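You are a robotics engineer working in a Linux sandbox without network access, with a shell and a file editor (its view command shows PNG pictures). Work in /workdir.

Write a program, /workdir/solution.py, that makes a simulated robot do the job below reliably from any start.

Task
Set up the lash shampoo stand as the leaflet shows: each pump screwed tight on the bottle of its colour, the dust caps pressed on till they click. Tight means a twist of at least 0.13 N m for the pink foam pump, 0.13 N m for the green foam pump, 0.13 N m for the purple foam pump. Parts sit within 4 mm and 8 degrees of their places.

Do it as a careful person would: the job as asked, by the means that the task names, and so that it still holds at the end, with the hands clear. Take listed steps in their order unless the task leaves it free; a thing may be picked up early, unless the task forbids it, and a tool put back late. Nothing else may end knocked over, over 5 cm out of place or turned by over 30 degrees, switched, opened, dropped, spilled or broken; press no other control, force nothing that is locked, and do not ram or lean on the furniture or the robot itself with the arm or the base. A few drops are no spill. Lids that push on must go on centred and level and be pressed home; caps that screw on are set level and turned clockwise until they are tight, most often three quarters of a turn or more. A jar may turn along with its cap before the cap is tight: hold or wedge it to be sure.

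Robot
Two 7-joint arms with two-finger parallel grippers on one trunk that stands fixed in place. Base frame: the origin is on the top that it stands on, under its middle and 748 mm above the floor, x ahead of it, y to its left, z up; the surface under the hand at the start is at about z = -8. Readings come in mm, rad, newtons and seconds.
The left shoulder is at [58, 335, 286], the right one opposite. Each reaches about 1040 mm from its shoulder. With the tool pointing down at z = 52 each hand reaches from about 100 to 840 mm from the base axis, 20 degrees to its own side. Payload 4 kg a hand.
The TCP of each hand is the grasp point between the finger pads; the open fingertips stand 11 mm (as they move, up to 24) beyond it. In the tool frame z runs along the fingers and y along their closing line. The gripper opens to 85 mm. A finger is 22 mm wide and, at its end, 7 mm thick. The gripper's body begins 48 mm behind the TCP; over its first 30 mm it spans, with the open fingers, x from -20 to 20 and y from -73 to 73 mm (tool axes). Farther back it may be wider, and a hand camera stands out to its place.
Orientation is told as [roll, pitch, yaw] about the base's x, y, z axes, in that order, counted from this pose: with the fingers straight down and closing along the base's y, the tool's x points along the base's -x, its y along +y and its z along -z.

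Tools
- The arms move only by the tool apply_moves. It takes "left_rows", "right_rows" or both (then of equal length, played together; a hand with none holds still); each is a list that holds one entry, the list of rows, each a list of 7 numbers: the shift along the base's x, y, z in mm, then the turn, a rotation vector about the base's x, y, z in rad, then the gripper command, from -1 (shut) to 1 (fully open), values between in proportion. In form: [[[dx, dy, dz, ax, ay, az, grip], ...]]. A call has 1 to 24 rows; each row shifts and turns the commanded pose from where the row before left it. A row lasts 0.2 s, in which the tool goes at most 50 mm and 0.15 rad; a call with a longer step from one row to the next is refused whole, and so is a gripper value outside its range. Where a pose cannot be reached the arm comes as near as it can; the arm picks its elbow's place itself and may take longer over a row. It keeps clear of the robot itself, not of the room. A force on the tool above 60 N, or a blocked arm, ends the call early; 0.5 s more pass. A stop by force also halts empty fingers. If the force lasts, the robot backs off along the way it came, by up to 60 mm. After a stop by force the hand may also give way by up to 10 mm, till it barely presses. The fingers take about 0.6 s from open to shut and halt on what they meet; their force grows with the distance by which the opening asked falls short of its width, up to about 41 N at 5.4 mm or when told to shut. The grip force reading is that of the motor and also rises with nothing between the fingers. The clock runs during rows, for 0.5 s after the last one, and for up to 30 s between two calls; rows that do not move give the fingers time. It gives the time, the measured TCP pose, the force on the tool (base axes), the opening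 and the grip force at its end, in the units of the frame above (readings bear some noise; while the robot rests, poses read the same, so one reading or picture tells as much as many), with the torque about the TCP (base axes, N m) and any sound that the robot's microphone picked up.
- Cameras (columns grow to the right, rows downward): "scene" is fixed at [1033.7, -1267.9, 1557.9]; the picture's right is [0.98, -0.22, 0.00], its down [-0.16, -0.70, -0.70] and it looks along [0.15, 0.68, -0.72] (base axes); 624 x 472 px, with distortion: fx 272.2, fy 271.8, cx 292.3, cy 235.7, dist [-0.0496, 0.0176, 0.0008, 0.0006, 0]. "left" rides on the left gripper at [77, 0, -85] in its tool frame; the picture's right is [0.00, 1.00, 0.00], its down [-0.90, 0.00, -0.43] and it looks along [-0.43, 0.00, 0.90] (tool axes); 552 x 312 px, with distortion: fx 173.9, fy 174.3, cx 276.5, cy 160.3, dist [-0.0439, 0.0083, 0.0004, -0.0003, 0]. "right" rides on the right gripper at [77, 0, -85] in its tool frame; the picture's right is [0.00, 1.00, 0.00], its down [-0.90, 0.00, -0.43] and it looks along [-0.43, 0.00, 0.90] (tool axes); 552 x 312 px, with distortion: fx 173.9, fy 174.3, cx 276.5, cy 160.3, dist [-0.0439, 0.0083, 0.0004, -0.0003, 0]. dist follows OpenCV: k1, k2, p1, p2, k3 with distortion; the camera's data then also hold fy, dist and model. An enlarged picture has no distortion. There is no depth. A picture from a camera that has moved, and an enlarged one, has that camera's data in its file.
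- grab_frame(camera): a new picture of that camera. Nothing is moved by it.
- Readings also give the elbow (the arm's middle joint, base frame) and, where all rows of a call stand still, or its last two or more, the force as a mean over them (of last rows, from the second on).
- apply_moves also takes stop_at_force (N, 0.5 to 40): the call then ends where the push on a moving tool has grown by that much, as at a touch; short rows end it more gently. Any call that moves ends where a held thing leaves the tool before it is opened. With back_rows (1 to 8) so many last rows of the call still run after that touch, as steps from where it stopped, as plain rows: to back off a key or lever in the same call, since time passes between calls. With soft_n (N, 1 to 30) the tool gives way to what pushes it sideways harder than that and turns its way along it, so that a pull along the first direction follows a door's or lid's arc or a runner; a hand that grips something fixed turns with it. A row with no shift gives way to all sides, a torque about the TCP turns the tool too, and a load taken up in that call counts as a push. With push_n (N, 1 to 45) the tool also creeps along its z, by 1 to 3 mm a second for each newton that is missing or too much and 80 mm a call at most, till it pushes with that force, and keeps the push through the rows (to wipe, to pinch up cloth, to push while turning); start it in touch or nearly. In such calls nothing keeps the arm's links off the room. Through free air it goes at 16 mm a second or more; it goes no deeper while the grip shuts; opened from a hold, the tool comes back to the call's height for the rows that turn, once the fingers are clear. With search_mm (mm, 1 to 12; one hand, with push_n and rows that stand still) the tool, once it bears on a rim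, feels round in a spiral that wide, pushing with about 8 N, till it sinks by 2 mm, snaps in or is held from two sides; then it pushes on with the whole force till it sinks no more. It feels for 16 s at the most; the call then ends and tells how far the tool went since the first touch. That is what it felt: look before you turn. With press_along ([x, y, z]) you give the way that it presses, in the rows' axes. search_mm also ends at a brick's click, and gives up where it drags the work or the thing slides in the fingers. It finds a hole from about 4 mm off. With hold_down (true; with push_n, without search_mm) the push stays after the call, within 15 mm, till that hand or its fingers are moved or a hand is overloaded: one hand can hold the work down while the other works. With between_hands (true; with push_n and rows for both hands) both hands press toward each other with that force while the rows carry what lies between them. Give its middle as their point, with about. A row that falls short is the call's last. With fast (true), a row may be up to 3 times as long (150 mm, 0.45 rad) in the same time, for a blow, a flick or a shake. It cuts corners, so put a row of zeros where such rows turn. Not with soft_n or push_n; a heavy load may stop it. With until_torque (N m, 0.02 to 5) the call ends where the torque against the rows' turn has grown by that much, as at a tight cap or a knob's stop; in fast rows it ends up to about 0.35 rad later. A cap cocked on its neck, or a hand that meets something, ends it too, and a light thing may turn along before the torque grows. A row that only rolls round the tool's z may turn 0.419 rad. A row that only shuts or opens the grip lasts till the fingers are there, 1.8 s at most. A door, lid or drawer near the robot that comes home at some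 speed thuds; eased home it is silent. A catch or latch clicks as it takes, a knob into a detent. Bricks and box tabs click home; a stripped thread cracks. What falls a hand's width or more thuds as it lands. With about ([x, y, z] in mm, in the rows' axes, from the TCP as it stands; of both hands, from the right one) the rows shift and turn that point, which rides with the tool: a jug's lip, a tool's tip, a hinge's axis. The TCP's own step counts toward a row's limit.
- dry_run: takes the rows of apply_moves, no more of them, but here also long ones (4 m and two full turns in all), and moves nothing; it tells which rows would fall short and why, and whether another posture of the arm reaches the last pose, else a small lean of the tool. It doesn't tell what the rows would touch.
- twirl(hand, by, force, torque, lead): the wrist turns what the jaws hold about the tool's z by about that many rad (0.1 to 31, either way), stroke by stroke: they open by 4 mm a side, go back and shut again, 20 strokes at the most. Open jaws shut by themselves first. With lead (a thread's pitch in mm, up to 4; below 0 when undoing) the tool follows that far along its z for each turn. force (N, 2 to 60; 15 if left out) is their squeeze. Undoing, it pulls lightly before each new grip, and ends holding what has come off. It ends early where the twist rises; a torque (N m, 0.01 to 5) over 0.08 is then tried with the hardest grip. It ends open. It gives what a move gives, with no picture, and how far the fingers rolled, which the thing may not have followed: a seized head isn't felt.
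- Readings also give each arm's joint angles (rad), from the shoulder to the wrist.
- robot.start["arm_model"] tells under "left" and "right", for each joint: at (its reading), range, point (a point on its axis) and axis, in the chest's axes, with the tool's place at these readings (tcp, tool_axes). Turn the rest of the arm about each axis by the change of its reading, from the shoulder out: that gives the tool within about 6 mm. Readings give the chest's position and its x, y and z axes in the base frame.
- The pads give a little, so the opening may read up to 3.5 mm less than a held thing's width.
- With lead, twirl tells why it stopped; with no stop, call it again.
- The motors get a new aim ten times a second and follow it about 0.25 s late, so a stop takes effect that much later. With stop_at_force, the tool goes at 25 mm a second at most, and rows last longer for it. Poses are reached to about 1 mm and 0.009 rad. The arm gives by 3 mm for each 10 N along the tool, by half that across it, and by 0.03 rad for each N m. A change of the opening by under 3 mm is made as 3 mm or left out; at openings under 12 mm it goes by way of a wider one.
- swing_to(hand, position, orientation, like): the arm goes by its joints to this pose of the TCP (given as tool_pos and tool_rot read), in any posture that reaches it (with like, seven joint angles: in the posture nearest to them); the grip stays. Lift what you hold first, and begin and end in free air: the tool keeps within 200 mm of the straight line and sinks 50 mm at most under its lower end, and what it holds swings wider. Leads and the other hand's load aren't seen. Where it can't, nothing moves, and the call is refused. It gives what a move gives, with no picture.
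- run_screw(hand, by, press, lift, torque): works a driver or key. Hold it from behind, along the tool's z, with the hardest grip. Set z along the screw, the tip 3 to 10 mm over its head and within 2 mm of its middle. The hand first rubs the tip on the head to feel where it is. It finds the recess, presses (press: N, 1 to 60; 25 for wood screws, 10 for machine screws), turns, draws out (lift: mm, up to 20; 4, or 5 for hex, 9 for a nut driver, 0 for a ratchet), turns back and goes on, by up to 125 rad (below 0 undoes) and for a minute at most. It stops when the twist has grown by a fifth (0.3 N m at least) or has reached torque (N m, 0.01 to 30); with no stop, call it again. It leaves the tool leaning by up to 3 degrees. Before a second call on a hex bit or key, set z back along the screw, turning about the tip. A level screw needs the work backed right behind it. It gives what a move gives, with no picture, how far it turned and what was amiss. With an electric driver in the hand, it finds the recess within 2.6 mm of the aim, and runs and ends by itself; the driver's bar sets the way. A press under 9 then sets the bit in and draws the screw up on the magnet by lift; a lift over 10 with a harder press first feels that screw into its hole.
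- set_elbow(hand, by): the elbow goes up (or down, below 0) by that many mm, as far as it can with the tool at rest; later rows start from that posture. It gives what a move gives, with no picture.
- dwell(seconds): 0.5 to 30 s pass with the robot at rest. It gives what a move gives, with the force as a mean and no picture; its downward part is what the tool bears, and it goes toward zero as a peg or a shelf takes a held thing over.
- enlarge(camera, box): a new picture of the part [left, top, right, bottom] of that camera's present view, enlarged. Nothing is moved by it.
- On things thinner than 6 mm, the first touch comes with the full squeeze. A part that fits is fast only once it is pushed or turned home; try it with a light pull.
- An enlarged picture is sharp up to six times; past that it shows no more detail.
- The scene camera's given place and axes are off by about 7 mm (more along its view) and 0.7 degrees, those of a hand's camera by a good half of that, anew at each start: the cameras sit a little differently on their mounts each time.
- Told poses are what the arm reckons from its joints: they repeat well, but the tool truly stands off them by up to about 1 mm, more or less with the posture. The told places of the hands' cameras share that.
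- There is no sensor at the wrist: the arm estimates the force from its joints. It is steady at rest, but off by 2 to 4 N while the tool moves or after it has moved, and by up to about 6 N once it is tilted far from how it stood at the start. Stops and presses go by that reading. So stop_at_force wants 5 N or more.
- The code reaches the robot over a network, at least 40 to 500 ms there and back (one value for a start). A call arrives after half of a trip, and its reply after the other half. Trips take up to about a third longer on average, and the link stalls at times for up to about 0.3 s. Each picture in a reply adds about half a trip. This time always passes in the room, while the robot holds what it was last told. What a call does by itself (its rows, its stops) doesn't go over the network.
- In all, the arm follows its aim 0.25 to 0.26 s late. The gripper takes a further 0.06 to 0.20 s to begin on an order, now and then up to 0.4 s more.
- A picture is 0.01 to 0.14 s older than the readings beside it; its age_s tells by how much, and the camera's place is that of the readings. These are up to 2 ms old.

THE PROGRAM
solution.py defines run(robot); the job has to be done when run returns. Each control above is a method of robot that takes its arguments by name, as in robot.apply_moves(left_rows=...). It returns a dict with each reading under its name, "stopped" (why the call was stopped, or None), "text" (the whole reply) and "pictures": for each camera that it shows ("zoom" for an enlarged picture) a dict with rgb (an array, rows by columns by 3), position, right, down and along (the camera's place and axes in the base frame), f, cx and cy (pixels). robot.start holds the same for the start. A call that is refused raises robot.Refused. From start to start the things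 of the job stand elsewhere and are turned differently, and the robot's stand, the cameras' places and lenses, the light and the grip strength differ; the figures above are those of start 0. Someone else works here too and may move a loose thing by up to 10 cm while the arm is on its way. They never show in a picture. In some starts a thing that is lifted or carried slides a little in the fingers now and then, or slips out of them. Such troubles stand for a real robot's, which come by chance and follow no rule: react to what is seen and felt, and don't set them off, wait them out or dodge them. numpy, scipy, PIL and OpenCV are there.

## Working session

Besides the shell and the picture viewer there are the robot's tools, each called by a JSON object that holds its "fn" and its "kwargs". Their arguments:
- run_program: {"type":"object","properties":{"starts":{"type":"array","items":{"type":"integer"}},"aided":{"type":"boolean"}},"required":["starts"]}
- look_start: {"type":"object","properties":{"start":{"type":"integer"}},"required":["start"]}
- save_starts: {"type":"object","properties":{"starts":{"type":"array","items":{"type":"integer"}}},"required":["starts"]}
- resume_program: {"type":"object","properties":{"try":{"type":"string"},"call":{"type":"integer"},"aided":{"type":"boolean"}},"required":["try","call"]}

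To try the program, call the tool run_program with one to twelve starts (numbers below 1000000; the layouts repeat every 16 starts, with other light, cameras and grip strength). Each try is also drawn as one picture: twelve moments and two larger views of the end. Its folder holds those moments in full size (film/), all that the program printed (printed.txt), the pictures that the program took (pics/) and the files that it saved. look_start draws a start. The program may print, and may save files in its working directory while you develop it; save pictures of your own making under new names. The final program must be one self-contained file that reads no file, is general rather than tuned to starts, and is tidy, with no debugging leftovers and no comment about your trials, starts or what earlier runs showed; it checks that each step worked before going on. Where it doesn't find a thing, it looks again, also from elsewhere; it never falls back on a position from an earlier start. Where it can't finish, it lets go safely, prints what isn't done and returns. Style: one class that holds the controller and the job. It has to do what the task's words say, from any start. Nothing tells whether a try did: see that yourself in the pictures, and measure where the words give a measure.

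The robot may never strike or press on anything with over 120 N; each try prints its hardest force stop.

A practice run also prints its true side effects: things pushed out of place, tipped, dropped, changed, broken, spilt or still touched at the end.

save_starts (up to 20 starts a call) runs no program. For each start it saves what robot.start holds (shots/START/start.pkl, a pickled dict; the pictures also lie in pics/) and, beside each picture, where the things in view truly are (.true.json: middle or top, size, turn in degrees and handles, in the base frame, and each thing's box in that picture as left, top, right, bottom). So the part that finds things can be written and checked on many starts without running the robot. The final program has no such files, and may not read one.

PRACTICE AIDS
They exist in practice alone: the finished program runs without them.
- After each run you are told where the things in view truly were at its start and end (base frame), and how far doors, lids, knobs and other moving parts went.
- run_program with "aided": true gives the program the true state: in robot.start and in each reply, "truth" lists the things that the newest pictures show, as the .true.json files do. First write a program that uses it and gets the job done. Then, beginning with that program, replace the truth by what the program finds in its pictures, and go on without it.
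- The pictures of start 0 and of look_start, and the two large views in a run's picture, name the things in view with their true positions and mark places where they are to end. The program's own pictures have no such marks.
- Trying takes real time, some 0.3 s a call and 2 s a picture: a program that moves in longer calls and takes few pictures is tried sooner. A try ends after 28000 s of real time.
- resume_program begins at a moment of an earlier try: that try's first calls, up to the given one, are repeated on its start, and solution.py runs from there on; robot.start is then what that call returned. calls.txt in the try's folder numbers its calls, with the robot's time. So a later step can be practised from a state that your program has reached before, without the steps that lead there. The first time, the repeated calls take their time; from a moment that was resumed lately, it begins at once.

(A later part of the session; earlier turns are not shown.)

View /workdir/tmp/m.png

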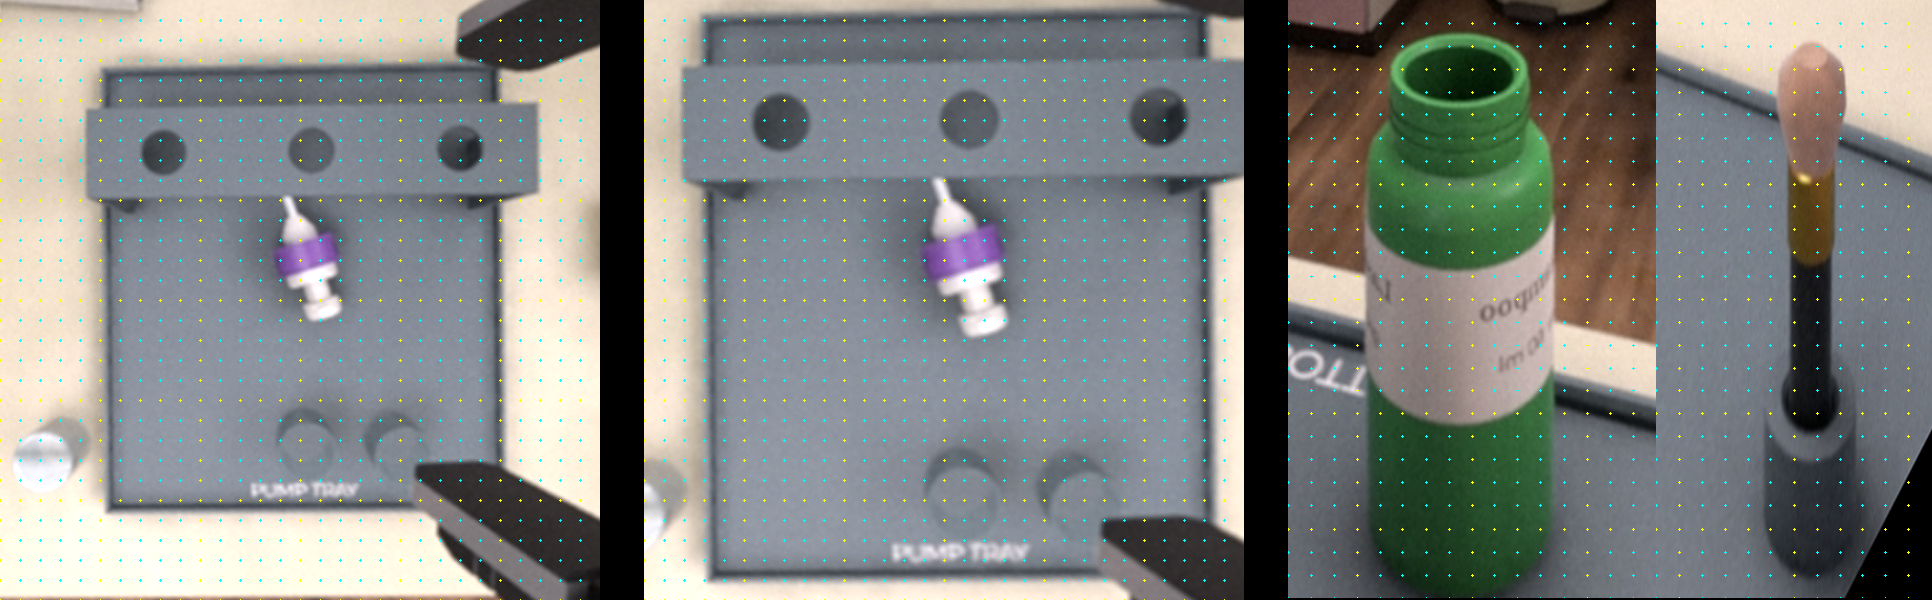

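```bash
mkdir -p /workdir/src; cd /workdir; cat > src/00_head.py <<'E'
"""Sets up the lash shampoo stand in the leaflet's order: bottles, pumps, dust caps, brushes.

Lengths are in mm, angles in rad. Poses are 4 x 4 matrices in the base frame. Every loose part
is a body of revolution, given by its foot point and its axis; a "station" is a distance from
the foot along that axis.
"""
import itertools
from types import SimpleNamespace as Record

import cv2
import numpy as np
from scipy import ndimage
from scipy.optimize import least_squares
from scipy.spatial.transform import Rotation

HANDS = ("left", "right")
COLOURS = ("pink", "green", "purple")
UP = np.array([0.0, 0.0, 1.0])
TOOL_DOWN = np.diag([-1.0, 1.0, -1.0])
UPPER_ARM, FOREARM, WRIST_TO_TCP = 420.8, 314.3, 309.5

# The stand, in a frame on the middle of its top.
STAND_SIZE = np.array([210.0, 90.0, 32.0])
POCKETS = {"pink": (-68.0, 12.0), "green": (0.0, 12.0), "purple": (68.0, 12.0)}
DOTS = {colour: (x, -26.0) for colour, (x, _) in POCKETS.items()}
BRUSH_HOLES = ((-34.0, -28.0), (34.0, -28.0))
POCKET_RADIUS, DOT_RADIUS, BRUSH_HOLE_RADIUS, POCKET_DEPTH = 20.7, 5.0, 5.3, 26.0

# The trays, in a frame on the table under their middle.
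TRAY_SIZE, TRAY_FLOOR, TRAY_RIM = np.array([250.0, 280.0]), 6.0, 12.0
RACK_SIZE, RACK_Y, RACK_HOLES = np.array([226.0, 46.0, 82.0]), 75.0, (-74.0, 0.0, 74.0)
SOCKETS, SOCKET_RADIUS, SOCKET_HEIGHT = ((-40.0, 60.0), (40.0, 60.0)), 10.0, 30.0

# Each kind of part as a stack of cylinders: first station, last station, radius.
SHAPES = {
    "bottle": ((0, 80, 20.0), (80, 95, 15.0)),
    "pump": ((0, 52, 2.1), (52, 68, 10.0), (68, 86.5, 18.5), (86.5, 93.5, 14.6), (93.5, 115, 13.0)),
    "cap": ((0, 34, 17.5),),
    "brush": ((0, 78, 5.0), (78, 98, 7.5)),
}
# Where the pads may take each kind: station, width there, reluctance.
HOLDS = {
    "bottle": ((62.0, 40.0, 0.0),),
    "pump": ((77.5, 37.0, 0.0), (109.0, 20.5, 3.0)),
    "cap": ((21.0, 35.0, 0.0),),
    "brush": ((62.0, 10.0, 0.0),),
}


class Trouble(Exception):
    """A step did not work out."""


def unit(v):
    v = np.asarray(v, float)
    return v / np.maximum(np.linalg.norm(v, axis=-1, keepdims=True), 1e-9)


def norm(v):
    return np.linalg.norm(v, axis=-1)


def turn_matrix(rotvec):
    rotvec = np.asarray(rotvec, float)
    return Rotation.from_rotvec(rotvec.reshape(-1, 3)).as_matrix().reshape(rotvec.shape[:-1] + (3, 3))


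def yaw_matrix(angle):
    return turn_matrix(np.multiply.outer(angle, UP))


def heading(angle):
    return np.stack([np.cos(angle), np.sin(angle), np.zeros_like(angle, float)], -1)


def make_pose(position, axes):
    position, axes = np.asarray(position, float), np.asarray(axes, float)
    pose = np.zeros(np.broadcast_shapes(position.shape[:-1], axes.shape[:-2]) + (4, 4))
    pose[..., :3, :3], pose[..., :3, 3], pose[..., 3, 3] = axes, position, 1.0
    return pose


def shifted(pose, by):
    return make_pose(pose[..., :3, 3] + by, pose[..., :3, :3])


def transform(pose, points):
    """Points (n x 3) given in the frame of each pose, in the outer frame."""
    return np.asarray(points, float) @ np.swapaxes(pose[..., :3, :3], -1, -2) + pose[..., None, :3, 3]


def axis_frame(axis):
    """Axes whose z is the given one and whose x is as near to straight up as it can be."""
    x = UP - axis * axis[2] if abs(axis[2]) < 0.95 else np.array([1.0, 0, 0]) - axis * axis[0]
    x = unit(x)
    return np.stack([x, np.cross(axis, x), axis], -1)


def blend(start, goal, steps, extra_turns=0):
    """Poses from start (step 0) to goal (step 1): a shift, a turn about the vertical and a tilt."""
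    change = goal[:3, :3] @ start[:3, :3].T
    quaternion = Rotation.from_matrix(change).as_quat(canonical=True)
    yaw = 2 * np.arctan2(quaternion[2], quaternion[3])
    tilt = Rotation.from_matrix(yaw_matrix(-yaw) @ change).as_rotvec()
    axes = yaw_matrix((yaw + 2 * np.pi * extra_turns) * steps) @ turn_matrix(np.outer(steps, tilt))
    return make_pose(start[:3, 3] + np.outer(steps, goal[:3, 3] - start[:3, 3]), axes @ start[:3, :3])


def pose_steps(path):
    """Shifts and rotation vectors between successive poses."""
    turns = path[1:, :3, :3] @ np.swapaxes(path[:-1, :3, :3], -1, -2)
    return np.hstack([np.diff(path[:, :3, 3], axis=0), Rotation.from_matrix(turns).as_rotvec()])


def fingertip(opening):
    """How far the fingertips stand beyond the TCP."""
    return np.sqrt(57.0 ** 2 - (opening / 2 - 5.8) ** 2) - 32.6


def hand_spheres(opening):
    """Spheres (x, y, z, radius) in the tool frame that cover the fingers, hand, camera and wrist."""
    half, tip = opening / 2, fingertip(opening)
    finger = [(x, half + 3.5, tip - back, 3.6) for x in (-8, 0, 8) for back in (3, 11)]
    finger += [(x, half + 6, tip - back, 6.5) for x in (-5, 5) for back in (20, 31)]
    finger += [(x, half + 11, tip - 45, 13) for x in (-7, 7)]
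    finger += [(0, (half + 78) / 2, tip - 60, 14), (0, 53 + opening / 8, -68, 13), (0, 24, -72, 24)]
    body = [(0, 0, -70, 22), (0, 0, -102, 42), (-42, 0, -100, 24), (80, 0, -90, 20), (56, 0, -106, 16),
            (64, -28, -135, 24), (64, 0, -135, 24), (64, 28, -135, 24), (48, 0, -165, 24)]
    body += [(0, 0, z, 44) for z in (-140, -180, -220, -260)] + [(0, 0, -305, 54)]
    return np.array(finger + [(x, -y, z, r) for x, y, z, r in finger] + body, float)


def part_spheres(kind):
    """Spheres (x, y, z, radius) in a part's own frame that roughly fill it."""
    spheres = []
    for first, last, radius in SHAPES[kind]:
        inset = min(radius, (last - first) / 2)
        count = int((last - first - 2 * inset) / 10) + 2
        spheres += [(0, 0, s, radius) for s in np.unique(np.linspace(first + inset, last - inset, count))]
    return np.array(spheres, float)


class LashStandJob:
    """The robot's controller and the job."""

    def __init__(self, robot):
        self.robot = robot
        self.state = dict(robot.start)
        self.opening = {hand: 85.0 for hand in HANDS}
        self.held = {hand: None for hand in HANDS}
        self.table = 0.0
        self.stand = None
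        self.fixtures = []
        self.parts = []
        self.field = None

E
cat > src/10_motion.py <<'E'
    # ------------------------------------------------------------------ robot

    def call(self, control, **arguments):
        reply = getattr(self.robot, control)(**arguments)
        self.state.update(reply)
        return reply

    def pose(self, hand):
        axes = Rotation.from_euler("xyz", self.state[hand + "_tool_rot"]).as_matrix() @ TOOL_DOWN
        return make_pose(self.state[hand + "_tool_pos"], axes)

    def rows(self, hand, steps):
        grip = float(np.clip(self.opening[hand] / 42.5 - 1, -1, 1))
        return {hand + "_rows": [[[float(v) for v in step] + [grip] for step in steps]]}

    def play(self, hand, steps, **options):
        """Runs rows in as many calls as it takes and returns the last reply."""
        for chunk in np.array_split(np.asarray(steps, float), -(-len(steps) // 24)):
            reply = self.call("apply_moves", **self.rows(hand, chunk), **options)
            if reply["stopped"]:
                break
        return reply

    def set_jaws(self, hand, opening):
        self.opening[hand] = float(np.clip(opening, 0, 85))
        self.play(hand, np.zeros((1, 6)))
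        return self.state[hand + "_opening"]

    @staticmethod
    def leg(start, goal, extra_turns=0, stride=40.0):
        """The poses of a gently starting and ending move, without the first."""
        rough = pose_steps(blend(start, goal, np.linspace(0, 1, 9), extra_turns))
        count = int(np.ceil(8 * 1.2 * max(norm(rough[:, :3]).max() / stride, norm(rough[:, 3:]).max() / 0.14)))
        weights = np.ones(max(count, 1))
        if count > 2:
            weights = np.r_[0.45, weights[1:], 0.45]
        return blend(start, goal, np.cumsum(weights) / weights.sum(), extra_turns)

    def move(self, hand, goal, stride=40.0, **options):
        """Moves straight to a pose nearby."""
        start = self.pose(hand)
        return self.play(hand, pose_steps(np.concatenate([[start], self.leg(start, goal, 0, stride)])), **options)

    def settle(self, hand, goal):
        """Moves to a pose and takes out what the arm misses it by."""
        for _ in range(3):
            self.move(hand, goal, 25.0)
            miss = pose_steps(np.array([self.pose(hand), goal]))[0]
            if norm(miss[:3]) < 0.35 and norm(miss[3:]) < 0.005:
                break

    # ------------------------------------------------------------------ reach and room

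    def shoulder(self, hand):
        return np.array(self.state["chest position"]) + (60.0, 330.0 if hand == "left" else -330.0, 0.0)

    def posture(self, hand, poses):
        """The arm's reach, elbow and wrist angles for tool poses, with the elbow up and a little out."""
        wrist = poses[..., :3, 3] - WRIST_TO_TCP * poses[..., :3, 2]
        line = wrist - self.shoulder(hand)
        reach, ahead = norm(line), unit(line)
        along = np.minimum((reach ** 2 + UPPER_ARM ** 2 - FOREARM ** 2) / (2 * reach), UPPER_ARM - 0.5)
        left = unit(np.cross(UP, ahead))
        bulge = unit(np.cross(ahead, left) + (0.35 if hand == "left" else -0.35) * left)
        upper = along[..., None] * ahead + np.sqrt(UPPER_ARM ** 2 - along ** 2)[..., None] * bulge
        fore, hinge = unit(line - upper), np.cross(bulge, ahead)
        local = np.stack([np.cross(hinge, fore), hinge, fore], -2) @ poses[..., :3, :3]
        return Record(reach=reach, wrist=wrist, elbow=self.shoulder(hand) + upper,
                      twist=np.arctan2(local[..., 1, 2], local[..., 0, 2]),
                      bend=np.arccos(np.clip(local[..., 2, 2], -1, 1)),
                      roll=np.arctan2(-local[..., 2, 1], local[..., 2, 0]))

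    @staticmethod
    def strain(posture):
        """Zero for an easy posture, rising to one at the joints' ends."""
        return np.max([np.zeros_like(posture.reach), (posture.reach - 670) / 58, (340 - posture.reach) / 75,
                       (posture.bend - 1.65) / 0.33, (0.55 - posture.bend) / 0.35,
                       (np.abs(posture.twist) - 1.6) / 1.0], axis=0)

    def gaps(self, points, skip=()):
        """Distance from points to the nearest thing in the room."""
        flat = points.reshape(-1, 3)
        gap = flat[:, 2] - self.table
        if self.field is not None:
            cells = np.rint((flat - self.field.origin) / self.field.cell).astype(int)
            inside = np.all((cells >= 0) & (cells < self.field.distance.shape), axis=1)
            gap[inside] = np.minimum(gap[inside], self.field.distance[tuple(cells[inside].T)])
        low = np.flatnonzero(flat[:, 2] < self.table + 230)
        near, near_gap = flat[low], gap[low]
        boxes = list(self.fixtures)
        if self.stand is not None and "stand" not in skip:
            boxes.append((shifted(self.stand, -UP * STAND_SIZE[2] / 2), STAND_SIZE / 2))
        for pose, half in boxes:
            outside = np.abs((near - pose[:3, 3]) @ pose[:3, :3]) - half
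            near_gap = np.minimum(near_gap, norm(np.maximum(outside, 0)) + np.minimum(outside.max(1), 0))
        for part in self.parts:
            if part.foot is None or any(part is other for other in skip):
                continue
            close = np.flatnonzero(norm(near - part.foot) < 210)
            station = (near[close] - part.foot) @ part.axis
            radial = norm(near[close] - part.foot - np.outer(station, part.axis))
            for first, last, radius in SHAPES[part.kind]:
                a, b = np.maximum(first - station, station - last), radial - radius
                distance = np.hypot(np.maximum(a, 0), np.maximum(b, 0)) + np.minimum(np.maximum(a, b), 0)
                near_gap[close] = np.minimum(near_gap[close], distance)
        gap[low] = near_gap
        return gap.reshape(points.shape[:-1])

    def room(self, hand, poses, opening, skip=(), load=None):
        """Least gap around hand, forearm and load (spheres in the tool frame) at each pose.

        The farther a piece is from the fingertips, the more it is asked to keep away."""
        spheres = hand_spheres(opening)
        radii = spheres[:, 3] + np.clip(-spheres[:, 2] - 25, 0, 200) * 0.05
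        if load is not None:
            spheres, radii = np.vstack([spheres, load]), np.r_[radii, load[:, 3]]
        arm = self.posture(hand, poses)
        share = np.array([0.15, 0.3, 0.5, 0.75])[:, None]
        forearm = arm.wrist[..., None, :] * (1 - share) + arm.elbow[..., None, :] * share
        points = np.concatenate([transform(poses, spheres[:, :3]), forearm], -2)
        return (self.gaps(points, skip) - np.r_[radii, 60, 60, 65, 65]).min(-1)

    def load_spheres(self, kind, in_hand):
        spheres = part_spheres(kind)
        return np.column_stack([transform(in_hand, spheres[:, :3]), spheres[:, 3]])

    # ------------------------------------------------------------------ routes

    def within_reach(self, hand, pose):
        """The pose, shifted level toward or away from the shoulder as far as the arm needs."""
        line = self.posture(hand, pose).wrist - self.shoulder(hand)
        level = norm(line[:2])
        limits = np.sqrt(np.maximum(np.array([330.0, 705.0]) ** 2 - line[2] ** 2, 150.0 ** 2))
        return shifted(pose, np.r_[line[:2] / level, 0] * (np.clip(level, *limits) - level))

    def routes(self, hand, goal, then=()):
        """Free ways to a pose, from which the arm can go on through the poses in 'then'; short ones first."""
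        start, held = self.pose(hand), self.held[hand]
        load = self.load_spheres(held.part.kind, held.in_hand) if held else None
        opening = max(self.opening[hand], self.state[hand + "_opening"])
        wanted = min(14.0, self.room(hand, np.array([start, goal]), opening, load=load).min() - 1.5)
        roll_now = self.state[hand + "_joint angles"][6] * (1 if hand == "left" else -1)
        top = max(start[2, 3], goal[2, 3])
        found = []
        for lift, turns, by_middle in itertools.product((None, 0, 60, 120, 190, 270), (0, -1, 1), (False, True)):
            first, last = start, goal
            if lift is not None:
                first, last = (self.within_reach(hand, shifted(p, UP * (top + lift - p[2, 3]))) for p in (start, goal))
            keys = [start, first] + list(blend(first, last, np.array([0.25, 0.5, 0.75]), turns)) + [last, goal]
            if by_middle:
                keys[2:5] = [self.within_reach(hand, key) for key in keys[2:5]]
                legs = [self.leg(a, b) for a, b in zip(keys, keys[1:])]
            else:
                legs = [self.leg(start, first), self.leg(first, last, turns), self.leg(last, goal)]
            path = np.concatenate([[start]] + legs)
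            onward = [self.leg(a, b) for a, b in zip([goal, *then], then)]
            arm = self.posture(hand, np.concatenate([path] + onward))
            roll = np.unwrap(arm.roll)
            roll += 2 * np.pi * np.rint((roll_now - roll[0]) / (2 * np.pi))
            strain = self.strain(arm)
            if strain[1:].max() > max(1.0, strain[0]) or np.abs(roll[1:]).max() > max(3.1, abs(roll[0])):
                continue
            if self.room(hand, path, opening, load=load).min() >= wanted:
                cost = len(path) + 10 * strain.max() + 40 * max(0.0, np.abs(roll[1:]).max() - 2.6)
                found.append((cost, path, onward))
        return [(path, onward) for _, path, onward in sorted(found, key=lambda item: item[0])]

    def can_follow(self, hand, path):
        keep = np.unique(np.rint(np.linspace(0, len(path) - 1, 25)).astype(int))
        try:
            return "fall short" not in self.robot.dry_run(**self.rows(hand, pose_steps(path[keep])))["text"]
        except self.robot.Refused:
            return False

    def travel(self, hand, goal, then=()):
        """Goes to a pose by a free way; tells whether there was one."""
        for path, onward in self.routes(hand, goal, then)[:3]:
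            if self.can_follow(hand, np.concatenate([path] + onward)):
                steps = pose_steps(path)
                steps = steps[(norm(steps[:, :3]) > 0.01) | (norm(steps[:, 3:]) > 1e-4)]
                if len(steps) and self.play(hand, steps)["stopped"]:
                    raise Trouble(f"the {hand} arm was stopped on its way: {self.state['stopped']}")
                return True
        return False

E
cat > src/20_grasp.py <<'E'
    # ------------------------------------------------------------------ grasps

    @staticmethod
    def part_pose(part):
        return make_pose(part.foot, axis_frame(part.axis))

    @staticmethod
    def grip_poses(station, slant, side, depth, rolls):
        """Tool poses in a part's frame. The fingers slant from the part's axis, with the camera on either
        side, and meet the axis 'depth' beyond the TCP; at roll 0 the hand stands out along the part's x."""
        z = np.array([-np.sin(slant), 0.0, -np.cos(slant)])
        y = np.array([0.0, side, 0.0])
        pose = make_pose(UP * station - z * depth, np.stack([np.cross(y, z), y, z], -1))
        return make_pose(np.zeros(3), yaw_matrix(rolls)) @ pose

    def rate(self, hand, poses, ways, opening, skip):
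        """The cost of standing at each pose and of the straight ways (shifts) to and from it."""
        stops = np.stack([poses] + [shifted(poses, way * share) for way in ways for share in (0.25, 0.6, 1.0)], 1)
        arm = self.posture(hand, stops)
        strain = np.maximum(self.strain(arm).max(1), (np.abs(arm.roll).max(1) - 2.3) / 0.6)
        cost = np.full(len(poses), np.inf)
        able = np.flatnonzero(strain < 1)
        if len(able):
            gap = self.room(hand, stops[able], opening, skip)
            gap = np.minimum(gap[:, 0], gap[:, 1:].min(1) - 1)
            tight = 3 * np.exp(-gap / 3) + 1.5 * np.exp(-gap / 12)
            cost[able] = np.where(gap > 0.8, 2.5 * strain[able] ** 2 + tight, np.inf)
        return cost

    def pick_options(self, hand, part, slants, holds):
        """For each way of holding a part, the rolls about its axis at which the hand can take it."""
        lying = part.axis[2] < 0.7
        rolls = np.radians(np.arange(-45, 46, 7.5) if lying else np.arange(0, 360, 15.0))
        for (station, width, reluctance), slant, side in itertools.product(holds, slants, (1, -1)):
            for depth in self.depths(part, station, slant):
                poses = self.part_pose(part) @ self.grip_poses(station, slant, side, depth, rolls)
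                cost = self.rate(hand, poses, [-60 * poses[:, :3, 2]], width + 11, [part])
                cost += reluctance + 0.08 * depth + (3 * rolls ** 2 if lying else 0)
                if np.isfinite(cost).any():
                    yield Record(hand=hand, station=station, width=width, slant=slant, side=side, depth=depth,
                                 rolls=rolls, costs=cost)

    @staticmethod
    def depths(part, station, slant):
        if part.kind == "pump" and station > 100:
            return (16.0,) if 1.2 < slant < 2.3 else ()
        if part.kind == "cap" and part.axis[2] > 0.7:
            return (10.0,)
        return (6.0, 11.0, 16.0) if part.axis[2] < 0.7 else (6.0,)

    def place_options(self, grasp, foot, rise, skip):
        """Tool poses that stand the held part upright with its foot at a point, and their costs."""
        rolls = np.radians(np.arange(0, 360, 10.0))
        poses = shifted(self.grip_poses(grasp.station, grasp.slant, grasp.side, grasp.depth, rolls), foot)
        return poses, self.rate(grasp.hand, poses, [UP * rise, -50 * poses[:, :3, 2]], grasp.width + 10, skip)

    def direct_grasps(self, part, foot, rise, skip=(), hands=HANDS):
        """Grasps by which a part can be taken and stood upright at a point in one go, best first."""
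        lying = part.axis[2] < 0.7
        slants = np.radians((25, 35, 45, 55, 65, 78, 90) if lying else (0, 12, 24, 34, 44))
        found = []
        for hand in hands:
            for option in self.pick_options(hand, part, slants, HOLDS[part.kind][:1]):
                place_cost = self.place_options(option, foot, rise, [part, *skip])[1].min()
                for roll, cost in zip(option.rolls, option.costs + place_cost + 1.2 * option.slant ** 2):
                    if np.isfinite(cost):
                        found.append(Record(**vars(option), roll=roll, cost=cost))
        return sorted(found, key=lambda grasp: grasp.cost)

    def loose_grasps(self, part):
        """Any grasps by which a lying part can be lifted, best first."""
        found = []
        for hand in HANDS:
            for option in self.pick_options(hand, part, np.radians(np.arange(30, 141, 12)), HOLDS[part.kind]):
                for roll, cost in zip(option.rolls, option.costs + 1.5 * (option.slant - np.pi / 2) ** 2):
                    if np.isfinite(cost):
                        found.append(Record(**vars(option), roll=roll, cost=cost))
        return sorted(found, key=lambda grasp: grasp.cost)

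    def grasp_pose(self, part, grasp):
        return self.part_pose(part) @ self.grip_poses(grasp.station, grasp.slant, grasp.side, grasp.depth, grasp.roll)

E
cat > src/dev_truth.py <<'E'
    # ---- dev only
    def load_truth(self, things):
        by=lambda n:[t for t in things if n in t['name']]
        s=by('foamer stand')[0]; self.table=s['foot_top_z'][0]
        self.stand=make_pose([*s['centre'][:2],self.table+32],yaw_matrix(np.radians(s['yaw'])))
        self.fixtures=[]; self.parts=[]
        for t in by('tray'):
            P=make_pose([*t['centre'][:2],self.table],yaw_matrix(np.radians(t['yaw'])))
            self.add_tray(P,'pump' in t['name'])
        for t in by('leaflet'):
            P=make_pose([*t['centre'][:2],self.table],yaw_matrix(np.radians(t['yaw'])))
            self.fixtures.append((P@make_pose([0,-29.5,132],turn_matrix([np.radians(63),0,0])),np.array([212,150,3.])))
            self.leaflet=self.fixtures[-1]
        for t in things:
            k=[k for k,n in dict(bottle='foamer bottle',pump='foam pump',cap='dust cap',brush='cleansing brush').items() if n in t['name']]
            if not k: continue
            k=k[0]; foot,axis=self.true_pose(t,k)
            self.parts.append(Record(kind=k,colour=t['name'].split()[0] if k in('bottle','pump') else None,foot=foot,axis=axis))
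        if by('leaflet'):
            cell=6.; o=np.array([-50,-500,-20.]); sh=(190,230,70)
            g=np.stack(np.meshgrid(*[np.arange(n) for n in sh],indexing='ij'),-1)*cell+o
            pose,half=self.fixtures.pop(); out=np.abs((g-pose[:3,3])@pose[:3,:3])-half
            self.field=Record(origin=o,cell=cell,distance=(norm(np.maximum(out,0))-2).astype(np.float32))
    def true_pose(self,t,k):
        y=np.radians(t['yaw']-90); ti=np.radians(t['tilt'])
        axis=np.array([np.cos(y)*np.sin(ti),np.sin(y)*np.sin(ti),np.cos(ti)])
        return np.array(t['centre'])-axis*SHAPES[k][-1][1]/2,axis
    def add_tray(self,pose,rack):
        def box(c,size): self.fixtures.append((pose@make_pose(c,np.eye(3)),np.array(size,float)/2))
        X,Y=TRAY_SIZE
        box([0,0,TRAY_FLOOR/2],[X,Y,TRAY_FLOOR])
        for s in(-1,1):
            box([s*(X/2-2),0,TRAY_RIM/2],[4,Y,TRAY_RIM]); box([0,s*(Y/2-2),TRAY_RIM/2],[X,4,TRAY_RIM])
        if rack:
            box([0,RACK_Y,RACK_SIZE[2]-2],[*RACK_SIZE[:2],4])
            for s in(-1,1): box([s*(RACK_SIZE[0]/2-2),RACK_Y,RACK_SIZE[2]/2],[4,*RACK_SIZE[1:]])
        else:
            for x,y in SOCKETS: box([x,y,SOCKET_HEIGHT/2],[18,18,SOCKET_HEIGHT])
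E
cat > tmp/plan_test.py <<'E'
import sys,json,pickle,time,glob
src=''.join(open('/workdir/src/'+f).read() for f in['00_head.py','10_motion.py','20_grasp.py','dev_truth.py']); exec(src)
def load(s):
    T={}
    for c in ['scene','left','right']:
        for t in json.load(open(f'/workdir/shots/{s}/pics/000_{c}.true.json'))['things']: T[(t['name'],tuple(t['centre']))]=t
    st=pickle.load(open(f'/workdir/shots/{s}/start.pkl','rb'))
    j=LashStandJob(Record(start=st)); j.load_truth(list(T.values())); return j
if __name__=='__main__':
  for s in map(int,sys.argv[1:]):
    j=load(s); print('==',s)
    if s==0:
        for h in HANDS: print(h,j.state[h+'_joint angles'],j.posture(h,j.pose(h)))
    d=lambda g:f"{g.hand[0]} st{g.station:.0f} sl{np.degrees(g.slant):.0f} sd{g.side} d{g.depth:.0f} r{np.degrees(g.roll):.0f} c{g.cost:.1f}"
    t=time.time()
    for p in j.parts:
        if p.kind=='bottle':
            foot=transform(j.stand,[(*POCKETS[p.colour],-26)])[0]
            g=j.direct_grasps(p,foot,45)
            if not g or g[0].cost>3: print(p.kind,p.colour,d(g[0]) if g else None)
            p.foot=foot
    for p in j.parts:
        if p.kind=='pump':
            b=[b for b in j.parts if b.kind=='bottle' and b.colour==p.colour][0]
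            g=j.direct_grasps(p,b.foot+UP*22,85)
            l=j.loose_grasps(p) if not g or g[0].cost>7 else None
            print(p.kind,p.colour,d(g[0]) if g else None,'| loose',(d(l[0]) if l else 'NONE') if l is not None else '')
    for p in j.parts:
        if p.kind=='cap':
            g=j.direct_grasps(p,b.foot+UP*105,45)
            if not g or g[0].cost>5: print(p.kind,d(g[0]) if g else None)
E
time python3 tmp/plan_test.py 0 1 2 3 4 5 6 7 8 9 10 11 13 15 28 30 44 46
```

```text
== 0
left [-0.483, 0.59, -1.061, 1.443, 0.517, 1.407, 2.553] namespace(reach=np.float64(550.623029178586), wrist=array([514.2       , 266.48100041, 590.199381  ]), elbow=array([233.15324051, 385.52339562, 665.20682812]), twist=np.float64(0.2893069612176898), bend=np.float64(1.3306021569966113), roll=np.float64(2.740483833708686))
right [-0.129, 0.349, -0.78, 1.559, 0.25, 1.335, 2.463] namespace(reach=np.float64(523.4543359091211), wrist=array([ 432.1       , -157.91899959,  611.099381  ]), elbow=array([ 199.60152299, -357.26008333,  681.75403775]), twist=np.float64(-0.267281397600612), bend=np.float64(1.3427569646755741), roll=np.float64(-2.4331772555248476))
pump pink l st78 sl45 sd1 d16 r0 c4.7 | loose 
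pump green l st78 sl78 sd-1 d16 r0 c5.2 | loose 
pump purple None | loose NONE
== 1
pump pink None | loose l st78 sl102 sd1 d11 r0 c2.6
pump green None | loose NONE
pump purple r st78 sl65 sd1 d11 r0 c6.3 | loose 
== 2
pump pink None | loose l st78 sl114 sd1 d16 r0 c2.1
pump green r st78 sl78 sd-1 d16 r30 c9.1 | loose l st78 sl114 sd-1 d16 r22 c4.8
pump purple r st78 sl45 sd1 d16 r7 c3.8 | loose 
== 3
pump pink None | loose l st78 sl102 sd1 d16 r-7 c3.0
pump green r st78 sl78 sd-1 d16 r-22 c11.2 | loose l st78 sl102 sd-1 d16 r0 c2.0
pump purple None | loose NONE
== 4
pump pink l st78 sl55 sd1 d16 r0 c4.3 | loose 
pump green l st78 sl65 sd1 d16 r0 c4.6 | loose 
pump purple None | loose NONE
== 5
pump pink l st78 sl78 sd1 d16 r-7 c6.7 | loose 
pump green l st78 sl65 sd-1 d16 r-7 c7.0 | loose l st78 sl78 sd1 d16 r0 c2.1
pump purple None | loose l st78 sl138 sd-1 d16 r15 c5.7
== 6
pump pink l st78 sl78 sd1 d16 r-15 c7.2 | loose l st78 sl90 sd1 d16 r-7 c2.4
pump green r st78 sl78 sd-1 d16 r-22 c10.2 | loose l st78 sl102 sd-1 d16 r0 c2.1
pump purple r st78 sl35 sd-1 d16 r-7 c4.4 | loose 
== 7
pump pink None | loose NONE
pump green None | loose NONE
pump purple None | loose NONE
== 8
pump pink None | loose NONE
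pump green r st78 sl45 sd-1 d16 r0 c4.0 | loose 
pump purple None | loose l st78 sl126 sd1 d16 r7 c2.8
== 9
pump pink None | loose NONE
pump green None | loose l st78 sl102 sd1 d16 r15 c3.7
pump purple None | loose l st109 sl78 sd-1 d16 r45 c9.1
== 10
pump pink None | loose l st109 sl78 sd1 d16 r7 c8.1
pump green None | loose l st78 sl90 sd1 d11 r0 c2.3
pump purple None | loose l st78 sl126 sd1 d16 r0 c7.0
== 11
pump pink None | loose NONE
pump green r st78 sl90 sd1 d16 r-22 c10.4 | loose l st78 sl90 sd1 d16 r-22 c4.8
pump purple l st78 sl78 sd1 d16 r-7 c9.5 | loose l st78 sl90 sd1 d16 r7 c2.6
== 13
pump pink l st78 sl78 sd1 d16 r-15 c7.4 | loose l st78 sl90 sd1 d16 r0 c1.8
pump green None | loose l st78 sl114 sd1 d16 r7 c3.9
pump purple l st78 sl55 sd-1 d16 r0 c4.1 | loose 
== 15
pump pink l st78 sl78 sd-1 d16 r0 c6.3 | loose 
pump green l st78 sl90 sd1 d16 r-22 c11.3 | loose l st78 sl102 sd1 d16 r-15 c4.5
pump purple None | loose l st109 sl102 sd-1 d16 r22 c9.9
== 28
pump pink l st78 sl45 sd1 d16 r7 c4.0 | loose 
pump green None | loose NONE
pump purple l st78 sl78 sd-1 d16 r-7 c5.7 | loose 
== 30
pump pink l st78 sl25 sd-1 d11 r0 c5.5 | loose 
pump green None | loose NONE
pump purple l st78 sl55 sd-1 d16 r7 c5.4 | loose 
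== 44
pump pink l st78 sl45 sd1 d16 r7 c4.0 | loose 
pump green None | loose l st78 sl138 sd1 d16 r-15 c6.7
pump purple l st78 sl78 sd-1 d16 r-7 c5.6 | loose 
== 46
pump pink l st78 sl25 sd-1 d11 r0 c5.5 | loose 
pump green None | loose NONE
pump purple l st78 sl78 sd1 d16 r-22 c9.8 | loose l st78 sl102 sd1 d16 r-15 c2.8
real	0m52.236s
user	0m48.433s
sys	0m3.745s
```

```bash
cd /workdir; cat > src/dev_exp.py <<'E'
    def say(self,tag,hand):
        s=self.state
        print(f"[{s['t']:.0f}] {tag}: p={s[hand+'_tool_pos']} F={s[hand+'_contact_force']} M={s[hand+'_moment']} w={s[hand+'_opening']} g={s[hand+'_grasp_force']} stop={s['stopped']}", [l for l in s['text'].split('\n') if not l.startswith(('left_','right_','t:','chest','left joints','right joints'))])
    def xtake(self,part,grasps):
        for g in grasps[:20]:
            hand=g.hand; goal=self.grasp_pose(part,g); z=goal[:3,2]
            self.opening[hand]=g.width+11
            if self.travel(hand,shifted(goal,-60*z),[goal]): break
            print('no way',g.cost)
        else: raise Trouble('no grasp')
        print(part.kind,part.colour,hand,np.degrees(g.slant),g.side,g.depth,np.degrees(g.roll),g.cost)
        self.move(hand,shifted(goal,-15*z)); self.move(hand,goal,stop_at_force=8); self.say('down',hand); self.settle(hand,goal)
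        self.set_jaws(hand,g.width-10); self.say('shut',hand)
        self.held[hand]=Record(part=part,in_hand=np.linalg.inv(self.pose(hand))@self.part_pose(part),grasp=g); part.foot=None
        self.move(hand,shifted(self.pose(hand),UP*45)); self.say('lifted',hand)
        return hand
    def xplace(self,hand,foot,rise,skip=()):
        h=self.held[hand]
        poses,cost=self.place_options(h.grasp,foot,rise,list(skip))
        for i in np.argsort(cost)[:12]:
            if np.isfinite(cost[i]) and self.travel(hand,shifted(poses[i],UP*rise),[poses[i]]): return poses[i]
            print('no way to place',cost[i])
        raise Trouble('no place')
    def xrelease(self,hand,foot):
        h=self.held[hand]; self.set_jaws(hand,h.grasp.width+10); self.held[hand]=None
        h.part.foot=np.array(foot); h.part.axis=UP
        p=self.pose(hand); self.move(hand,shifted(p,-60*p[:3,2]))
    def tr(self,n):
        r=self.robot.grab_frame(camera='scene'); print([(t['name'],t['centre'],t['yaw'],t['tilt']) for t in r['truth'] if any(m in t['name'] for m in n)])
    def snap(self,P,half=90):
        c=self.robot.start['pictures']['scene'] if 'scene' in self.robot.start['pictures'] else self.robot.grab_frame(camera='scene')['pictures']['scene']
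        d=np.array(P)-c['position']; z=d@c['along']; u=np.array([c['cx']+c['f']*(d@c['right'])/z,c['cy']+c['f']*(d@c['down'])/z]); a=half*c['f']/z
        self.robot.enlarge(camera='scene',box=[int(u[0]-a*1.3),int(u[1]-a),int(u[0]+a*1.3),int(u[1]+a)])
    def park(self,hand):
        s=1 if hand=='left' else -1
        if not self.travel(hand,make_pose([380,s*560,340],yaw_matrix(s*2.2)@TOOL_DOWN)): print('no park')
E
cat > build.sh <<'E'
#!/bin/bash
cd /workdir/src; cat "$@" > /workdir/solution.py; python3 -m py_compile /workdir/solution.py
E
chmod +x build.sh
cat > src/x1.py <<'E'

def run(robot):
    np.set_printoptions(precision=1,suppress=True)
    j=LashStandJob(robot); j.load_truth(robot.start['truth'])
    for p in j.parts:
        if p.kind=='pump':
            c=p.foot+57.5*p.axis; p.axis=-heading(np.radians(dict(green=42,pink=111,purple=157)[p.colour])); p.foot=c-57.5*p.axis
    j.park('left')
    for b in [p for p in j.parts if p.kind=='bottle']:
        foot=transform(j.stand,[(*POCKETS[b.colour],-26)])[0]
        h=j.xtake(b,j.direct_grasps(b,foot,45,hands=['right']))
        goal=j.xplace(h,foot,45)
        j.settle(h,shifted(goal,UP*30)); j.move(h,shifted(goal,-UP*6),stop_at_force=7); j.say('in',h); print('height',j.pose(h)[2,3]-goal[2,3])
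        j.xrelease(h,foot)
    j.tr(['bottle','stand'])
    j.park('right')
    for col in('pink','green'):
        p=[p for p in j.parts if p.kind=='pump' and p.colour==col][0]; b=[p for p in j.parts if p.kind=='bottle' and p.colour==col][0]
        foot=b.foot+UP*24
        h=j.xtake(p,j.direct_grasps(p,foot,85,hands=['left']))
        goal=j.xplace(h,foot,85)
        j.robot.grab_frame(camera=h); j.snap(b.foot+UP*120)
        j.settle(h,shifted(goal,UP*40)); j.move(h,shifted(goal,-UP*12),stop_at_force=6); j.say('in',h); print('height',j.pose(h)[2,3]-goal[2,3])
        j.robot.grab_frame(camera=h); j.snap(b.foot+UP*90)
        j.xrelease(h,foot); j.robot.grab_frame(camera=h); j.snap(b.foot+UP*90)
        j.tr(['pump','stand','bottle'])
E
./build.sh 00_head.py 10_motion.py 20_grasp.py dev_truth.py dev_exp.py x1.py
```

```text
(no output)
```

{"fn": "run_program", "kwargs": {"starts": [0], "aided": true}}

```text
start 0: the program crashed; ended at 93 s after 68 calls; force stops 0; side effects: foamer pump pink is still touched; picture: runs/009_start0/film.png
truly, at the start (base frame, mm): foamer stand middle [460.0, -53.0, 8.0], turned -64.0 degrees; pink foamer bottle middle [366.0, -166.0, 45.0], turned 146.0 degrees; green foamer bottle middle [418.0, -305.0, 45.0], turned 46.0 degrees; purple foamer bottle middle [239.0, -175.0, 45.0], turned -148.0 degrees; cleansing brush middle [252.0, -246.0, 47.0], turned 49.0 degrees; cleansing brush middle [305.0, -185.0, 47.0], turned 49.0 degrees; pink foam pump middle [783.0, 386.0, 10.0], turned -159.0 degrees; clear dust cap middle [645.0, 1.0, 9.0], turned 4.0 degrees; green foam pump middle [546.0, 381.0, 10.0], turned -48.0 degrees; clear dust cap middle [742.0, 120.0, 15.0], turned 68.0 degrees; purple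 foam pump middle [641.0, 204.0, 16.0], turned -23.0 degrees; clear dust cap middle [781.0, 159.0, 15.0], turned 126.0 degrees; pump tray middle [673.0, 182.0, 33.0], turned 48.0 degrees; bottle tray middle [324.0, -255.0, 7.0], turned 49.0 degrees; lash shampoo stand leaflet middle [253.0, 150.0, 124.0], turned 43.0 degrees; pink staff t-shirt middle [344.0, 597.0, 40.0], its own corners (two of the hem, then the upper outer ends) [[420.0, 541.0, 0.0], [324.0, 590.0, -2.0], [490.0, 640.0, 8.0], [356.0, 507.0, -2.0]], the middle of its top edge [283.0, 695.0, 1.0], 12% lying open
truly, at the end (base frame, mm): foamer stand middle [460.0, -53.0, 8.0], turned -64.0 degrees; pink foamer bottle middle [442.0, 14.0, 47.0], turned 150.0 degrees; green foamer bottle middle [471.0, -48.0, 47.0], turned 31.0 degrees; purple foamer bottle middle [500.0, -109.0, 47.0], turned 72.0 degrees; cleansing brush middle [252.0, -246.0, 47.0], turned 49.0 degrees; pink foam pump middle [782.0, 387.0, 56.0], turned -159.0 degrees; clear dust cap middle [645.0, 1.0, 9.0], turned 4.0 degrees; green foam pump middle [546.0, 381.0, 10.0], turned -48.0 degrees; clear dust cap middle [742.0, 120.0, 15.0], turned 68.0 degrees; purple foam pump middle [641.0, 204.0, 16.0], turned -23.0 degrees; clear dust cap middle [781.0, 159.0, 15.0], turned 126.0 degrees; pump tray middle [673.0, 182.0, 33.0], turned 48.0 degrees; rose blush compact middle [924.0, 540.0, 118.0], turned 44.0 degrees; rose blush compact lid middle [924.0, 540.0, 127.0], turned to -0.0 degrees (shut 0.0, open 105.0); nude eye palette lid middle [1001.0, 495.0, 168.0], turned to 105.0 degrees (shut 0.0, open 105.0); blonde brow powder case middle [820.0, 633.0, 117.0], turned 48.0 degrees
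truly, parts that move: blonde brow powder case lid turns from 0 (shut) to 105 (open) degrees: -0 at the start, -0 to -0 on the way, -0 at the end; rose blush compact lid turns from 0 (shut) to 105 (open) degrees: -0 at the start, -0 to -0 on the way, -0 at the end; nude eye palette lid turns from 0 (shut) to 105 (open) degrees: 105 at the start, 105 to 105 on the way, 105 at the end
2 (right hand): the force on the tool changed by as much as was asked; the commanded pose now lies on the row's line, as far along as the tool got ["stopped in row 2 (right hand): the force on the tool changed by as much as was asked; the commanded pose now lies on the row's line, as far along as the tool got"]
height 1.5
bottle purple right 34.0 -1 6.0 105.00000000000001 1.4407961906457303
[56] down: p=[237.7, -172.5, 64.6] F=[-1.6, -0.2, -0.3] M=[0.08, -0.19, 0.36] w=49.6 g=0.0 stop=None []
[60] shut: p=[238.1, -172.7, 64.7] F=[-1.0, -0.8, -0.4] M=[0.04, -0.3, 0.31] w=38.8 g=39.8 stop=None []
[61] lifted: p=[237.6, -172.3, 110.4] F=[-0.4, 0.0, -0.1] M=[0.04, -0.08, 0.16] w=38.8 g=40.3 stop=None []
[73] in: p=[502.8, -111.1, 90.2] F=[0.3, 1.7, -0.3] M=[0.05, 0.2, -0.05] w=38.4 g=39.9 stop=stopped in row 1 (right hand): the force on the tool changed by as much as was asked; the commanded pose now lies on the row's line, as far along as the tool got ["stopped in row 1 (right hand): the force on the tool changed by as much as was asked; the commanded pose now lies on the row's line, as far along as the tool got"]
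height 25.22577456466975
[('foamer stand', [460.0, -53.0, 8.0], -64.0, 0), ('pink foamer bottle', [442.0, 14.0, 47.0], 150.0, 0), ('green foamer bottle', [471.0, -48.0, 47.0], 31.0, 0), ('purple foamer bottle', [500.0, -109.0, 47.0], 72.0, 0), ('bottle tray', [324.0, -255.0, 7.0], 49.0, 0)]
pump pink left 78.0 -1 16.0 14.999999999999998 6.965603428698191
[89] down: p=[786.4, 362.6, 23.8] F=[-0.4, 1.6, -0.7] M=[-0.19, -0.05, -0.04] w=48.4 g=0.0 stop=None []
[92] shut: p=[787.4, 363.0, 25.0] F=[0.3, 1.1, -1.8] M=[-0.21, 0.11, 0.09] w=36.9 g=34.6 stop=None []
[93] lifted: p=[786.7, 363.8, 70.7] F=[1.0, 1.1, -1.8] M=[-0.25, 0.14, 0.01] w=36.9 g=34.0 stop=None []
no way to place 1.072273139551398
no way to place 1.4296192628403954
no way to place 2.958807635550621
no way to place inf
no way to place inf
no way to place inf
no way to place inf
no way to place inf
no way to place inf
no way to place inf
no way to place inf
no way to place inf
Traceback (most recent call last):
  File "solution.py", line 518, in run
    goal=j.xplace(h,foot,85)
  File "solution.py", line 484, in xplace
    raise Trouble('no place')
<run_path>.Trouble: no place
```

```bash
cd /workdir; cut -c1-200 runs/009_start0/printed.txt | head -24; tail -12 runs/009_start0/calls.txt
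```

```text
bottle pink right 0.0 1 6.0 195.0 0.8118882972899123
[14] down: p=[366.1, -166.3, 65.1] F=[0.0, 0.3, -0.3] M=[-0.03, 0.05, -0.03] w=51.1 g=0.1 stop=None []
[18] shut: p=[365.9, -165.5, 66.1] F=[-0.2, 0.6, 0.0] M=[-0.06, 0.05, -0.02] w=39.1 g=40.2 stop=None []
[19] lifted: p=[365.6, -166.0, 111.6] F=[0.5, -0.8, -0.2] M=[0.11, 0.17, -0.04] w=39.1 g=40.6 stop=None []
[25] in: p=[441.0, 13.5, 86.6] F=[-0.1, -0.3, 0.7] M=[0.17, 0.06, -0.02] w=39.1 g=40.3 stop=stopped in row 2 (right hand): the force on the tool changed by as much as was asked; the commanded pose now
height 20.59999999999998
bottle green right 0.0 1 6.0 135.0 0.7932569050466904
[32] down: p=[417.7, -305.5, 65.4] F=[-0.6, 0.7, 0.3] M=[-0.05, 0.01, 0.05] w=49.9 g=0.1 stop=None []
[36] shut: p=[417.9, -304.2, 65.7] F=[-0.6, 0.7, 0.1] M=[-0.06, 0.01, 0.01] w=40.0 g=35.8 stop=None []
[37] lifted: p=[418.1, -305.3, 111.5] F=[-0.7, 2.1, -0.9] M=[-0.24, -0.09, -0.01] w=40.0 g=35.8 stop=None []
[44] in: p=[471.0, -47.1, 67.5] F=[-1.4, 0.1, 1.3] M=[0.07, -0.11, 0.03] w=40.0 g=35.5 stop=stopped in row 2 (right hand): the force on the tool changed by as much as was asked; the commanded pose now
height 1.5
bottle purple right 34.0 -1 6.0 105.00000000000001 1.4407961906457303
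[56] down: p=[237.7, -172.5, 64.6] F=[-1.6, -0.2, -0.3] M=[0.08, -0.19, 0.36] w=49.6 g=0.0 stop=None []
[60] shut: p=[238.1, -172.7, 64.7] F=[-1.0, -0.8, -0.4] M=[0.04, -0.3, 0.31] w=38.8 g=39.8 stop=None []
[61] lifted: p=[237.6, -172.3, 110.4] F=[-0.4, 0.0, -0.1] M=[0.04, -0.08, 0.16] w=38.8 g=40.3 stop=None []
[73] in: p=[502.8, -111.1, 90.2] F=[0.3, 1.7, -0.3] M=[0.05, 0.2, -0.05] w=38.4 g=39.9 stop=stopped in row 1 (right hand): the force on the tool changed by as much as was asked; the commanded pose now
height 25.22577456466975
[('foamer stand', [460.0, -53.0, 8.0], -64.0, 0), ('pink foamer bottle', [442.0, 14.0, 47.0], 150.0, 0), ('green foamer bottle', [471.0, -48.0, 47.0], 31.0, 0), ('purple foamer bottle', [500.0, -109.0
pump pink left 78.0 -1 16.0 14.999999999999998 6.965603428698191
[89] down: p=[786.4, 362.6, 23.8] F=[-0.4, 1.6, -0.7] M=[-0.19, -0.05, -0.04] w=48.4 g=0.0 stop=None []
[92] shut: p=[787.4, 363.0, 25.0] F=[0.3, 1.1, -1.8] M=[-0.21, 0.11, 0.09] w=36.9 g=34.6 stop=None []
[93] lifted: p=[786.7, 363.8, 70.7] F=[1.0, 1.1, -1.8] M=[-0.25, 0.14, 0.01] w=36.9 g=34.0 stop=None []
no way to place 1.072273139551398
57 75.1 s grab_frame
58 75.4 s dry_run
59 79.5 s apply_moves
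60 80.0 s dry_run
61 83.3 s apply_moves
62 86.5 s apply_moves
63 87.5 s apply_moves
64 88.8 s apply_moves
65 89.8 s apply_moves
66 90.5 s apply_moves
67 91.7 s apply_moves
68 92.7 s apply_moves
```

```bash
cd /workdir; cat > tmp/t2.py <<'E'
exec(open('/workdir/tmp/plan_test.py').read().split("if __name__")[0])
np.set_printoptions(precision=2,suppress=True,linewidth=200)
j=load(0)
def setpose(j,h,P):
    j.state[h+'_tool_pos']=P[:3,3]; j.state[h+'_tool_rot']=Rotation.from_matrix(P[:3,:3]@TOOL_DOWN).as_euler('xyz')
    q=list(j.state[h+'_joint angles']); q[6]=j.posture(h,P).roll*(1 if h=='left' else -1); j.state[h+'_joint angles']=q
for p in j.parts:
    if p.kind=='pump':
        c=p.foot+57.5*p.axis; p.axis=-heading(np.radians(dict(green=42,pink=111,purple=157)[p.colour])); p.foot=c-57.5*p.axis
    if p.kind=='bottle': p.foot=transform(j.stand,[(*POCKETS[p.colour],-26)])[0]
for col in COLOURS:
  p=[p for p in j.parts if p.kind=='pump' and p.colour==col][0]; b=[p for p in j.parts if p.kind=='bottle' and p.colour==col][0]
  foot=b.foot+UP*24
  G=j.direct_grasps(p,foot,85)
  print(col,[(g.hand,round(np.degrees(g.slant)),g.side,g.depth,round(np.degrees(g.roll)),round(g.cost,1)) for g in G[:5]])
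  for sl in (35,45,55,65):
    for sd in (1,-1):
      g=Record(hand='left',station=77.5,width=37,slant=np.radians(sl),side=sd,depth=11,roll=0)
      P=j.grasp_pose(p,g); a=j.posture('left',P)
      poses,c=j.place_options(g,foot,85,[p])
      print('  ',sl,sd,'pick',np.array([a.reach,a.twist,a.bend,a.roll,j.room('left',P[None],48,[p])[0]]),'place',c.min().round(1),np.isfinite(c).sum())
E
python3 tmp/t2.py
```

```text
pink [('left', 78, -1, 16.0, 15, np.float64(7.0)), ('left', 78, -1, 16.0, 7, np.float64(7.8)), ('left', 78, 1, 16.0, 15, np.float64(8.5)), ('left', 65, -1, 16.0, 15, np.float64(8.9)), ('left', 65, 1, 16.0, 15, np.float64(8.9))]
   35 1 pick [855.21   1.14   1.97   1.05 -12.85] place 0.9 27
   35 -1 pick [855.21   1.14   1.97  -2.09   3.59] place 0.9 28
   45 1 pick [831.55   1.     1.9    1.05   3.5 ] place 0.9 21
   45 -1 pick [831.55   1.     1.9   -2.09   3.5 ] place 0.9 22
   55 1 pick [807.62   0.87   1.82   1.07   3.74] place 0.9 16
   55 -1 pick [807.62   0.87   1.82  -2.07   3.74] place 0.9 16
   65 1 pick [784.14   0.72   1.74   1.1    4.3 ] place 1.0 11
   65 -1 pick [784.14   0.72   1.74  -2.04   4.3 ] place 0.9 9
green [('left', 78, -1, 16.0, 0, np.float64(5.2)), ('left', 65, -1, 16.0, -7, np.float64(5.3)), ('left', 78, -1, 11.0, 0, np.float64(5.6)), ('left', 78, -1, 16.0, -7, np.float64(5.7)), ('right', 65, -1, 16.0, -7, np.float64(5.9))]
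   35 1 pick [322.26   2.02   1.33  -0.02 -55.75] place 0.9 24
   35 -1 pick [322.26   2.02   1.33   3.12 -55.75] place 0.9 24
   45 1 pick [327.42   2.     1.09   0.17 -46.19] place 0.9 21
   45 -1 pick [327.42   2.     1.09  -2.97 -46.19] place 0.9 21
   55 1 pick [345.72   1.88   0.85   0.42 -32.82] place 0.9 17
   55 -1 pick [345.72   1.88   0.85  -2.72 -26.14] place 0.9 19
   65 1 pick [374.75   1.61   0.66   0.79 -12.52] place 1.1 12
   65 -1 pick [374.75   1.61   0.66  -2.35   3.85] place 0.9 9
purple [('left', 78, 1, 16.0, 0, np.float64(7.6)), ('left', 78, 1, 16.0, 7, np.float64(7.8)), ('left', 78, 1, 11.0, 0, np.float64(8.1)), ('left', 78, 1, 16.0, -7, np.float64(8.6)), ('left', 78, 1, 16.0, 15, np.float64(8.8))]
   35 1 pick [878.11   0.47   2.38   0.16 -27.29] place 0.9 20
   35 -1 pick [878.11   0.47   2.38  -2.98 -14.49] place 0.9 20
   45 1 pick [839.39   0.44   2.25   0.15 -24.4 ] place 0.9 17
   45 -1 pick [839.39   0.44   2.25  -2.99   3.5 ] place 0.9 17
   55 1 pick [795.91   0.42   2.12   0.14  -2.4 ] place 0.9 16
   55 -1 pick [795.91   0.42   2.12  -3.     3.74] place 0.9 15
   65 1 pick [748.29   0.4    1.97   0.14   4.3 ] place 1.0 12
   65 -1 pick [748.29   0.4    1.97  -3.     4.3 ] place 1.3 9
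```

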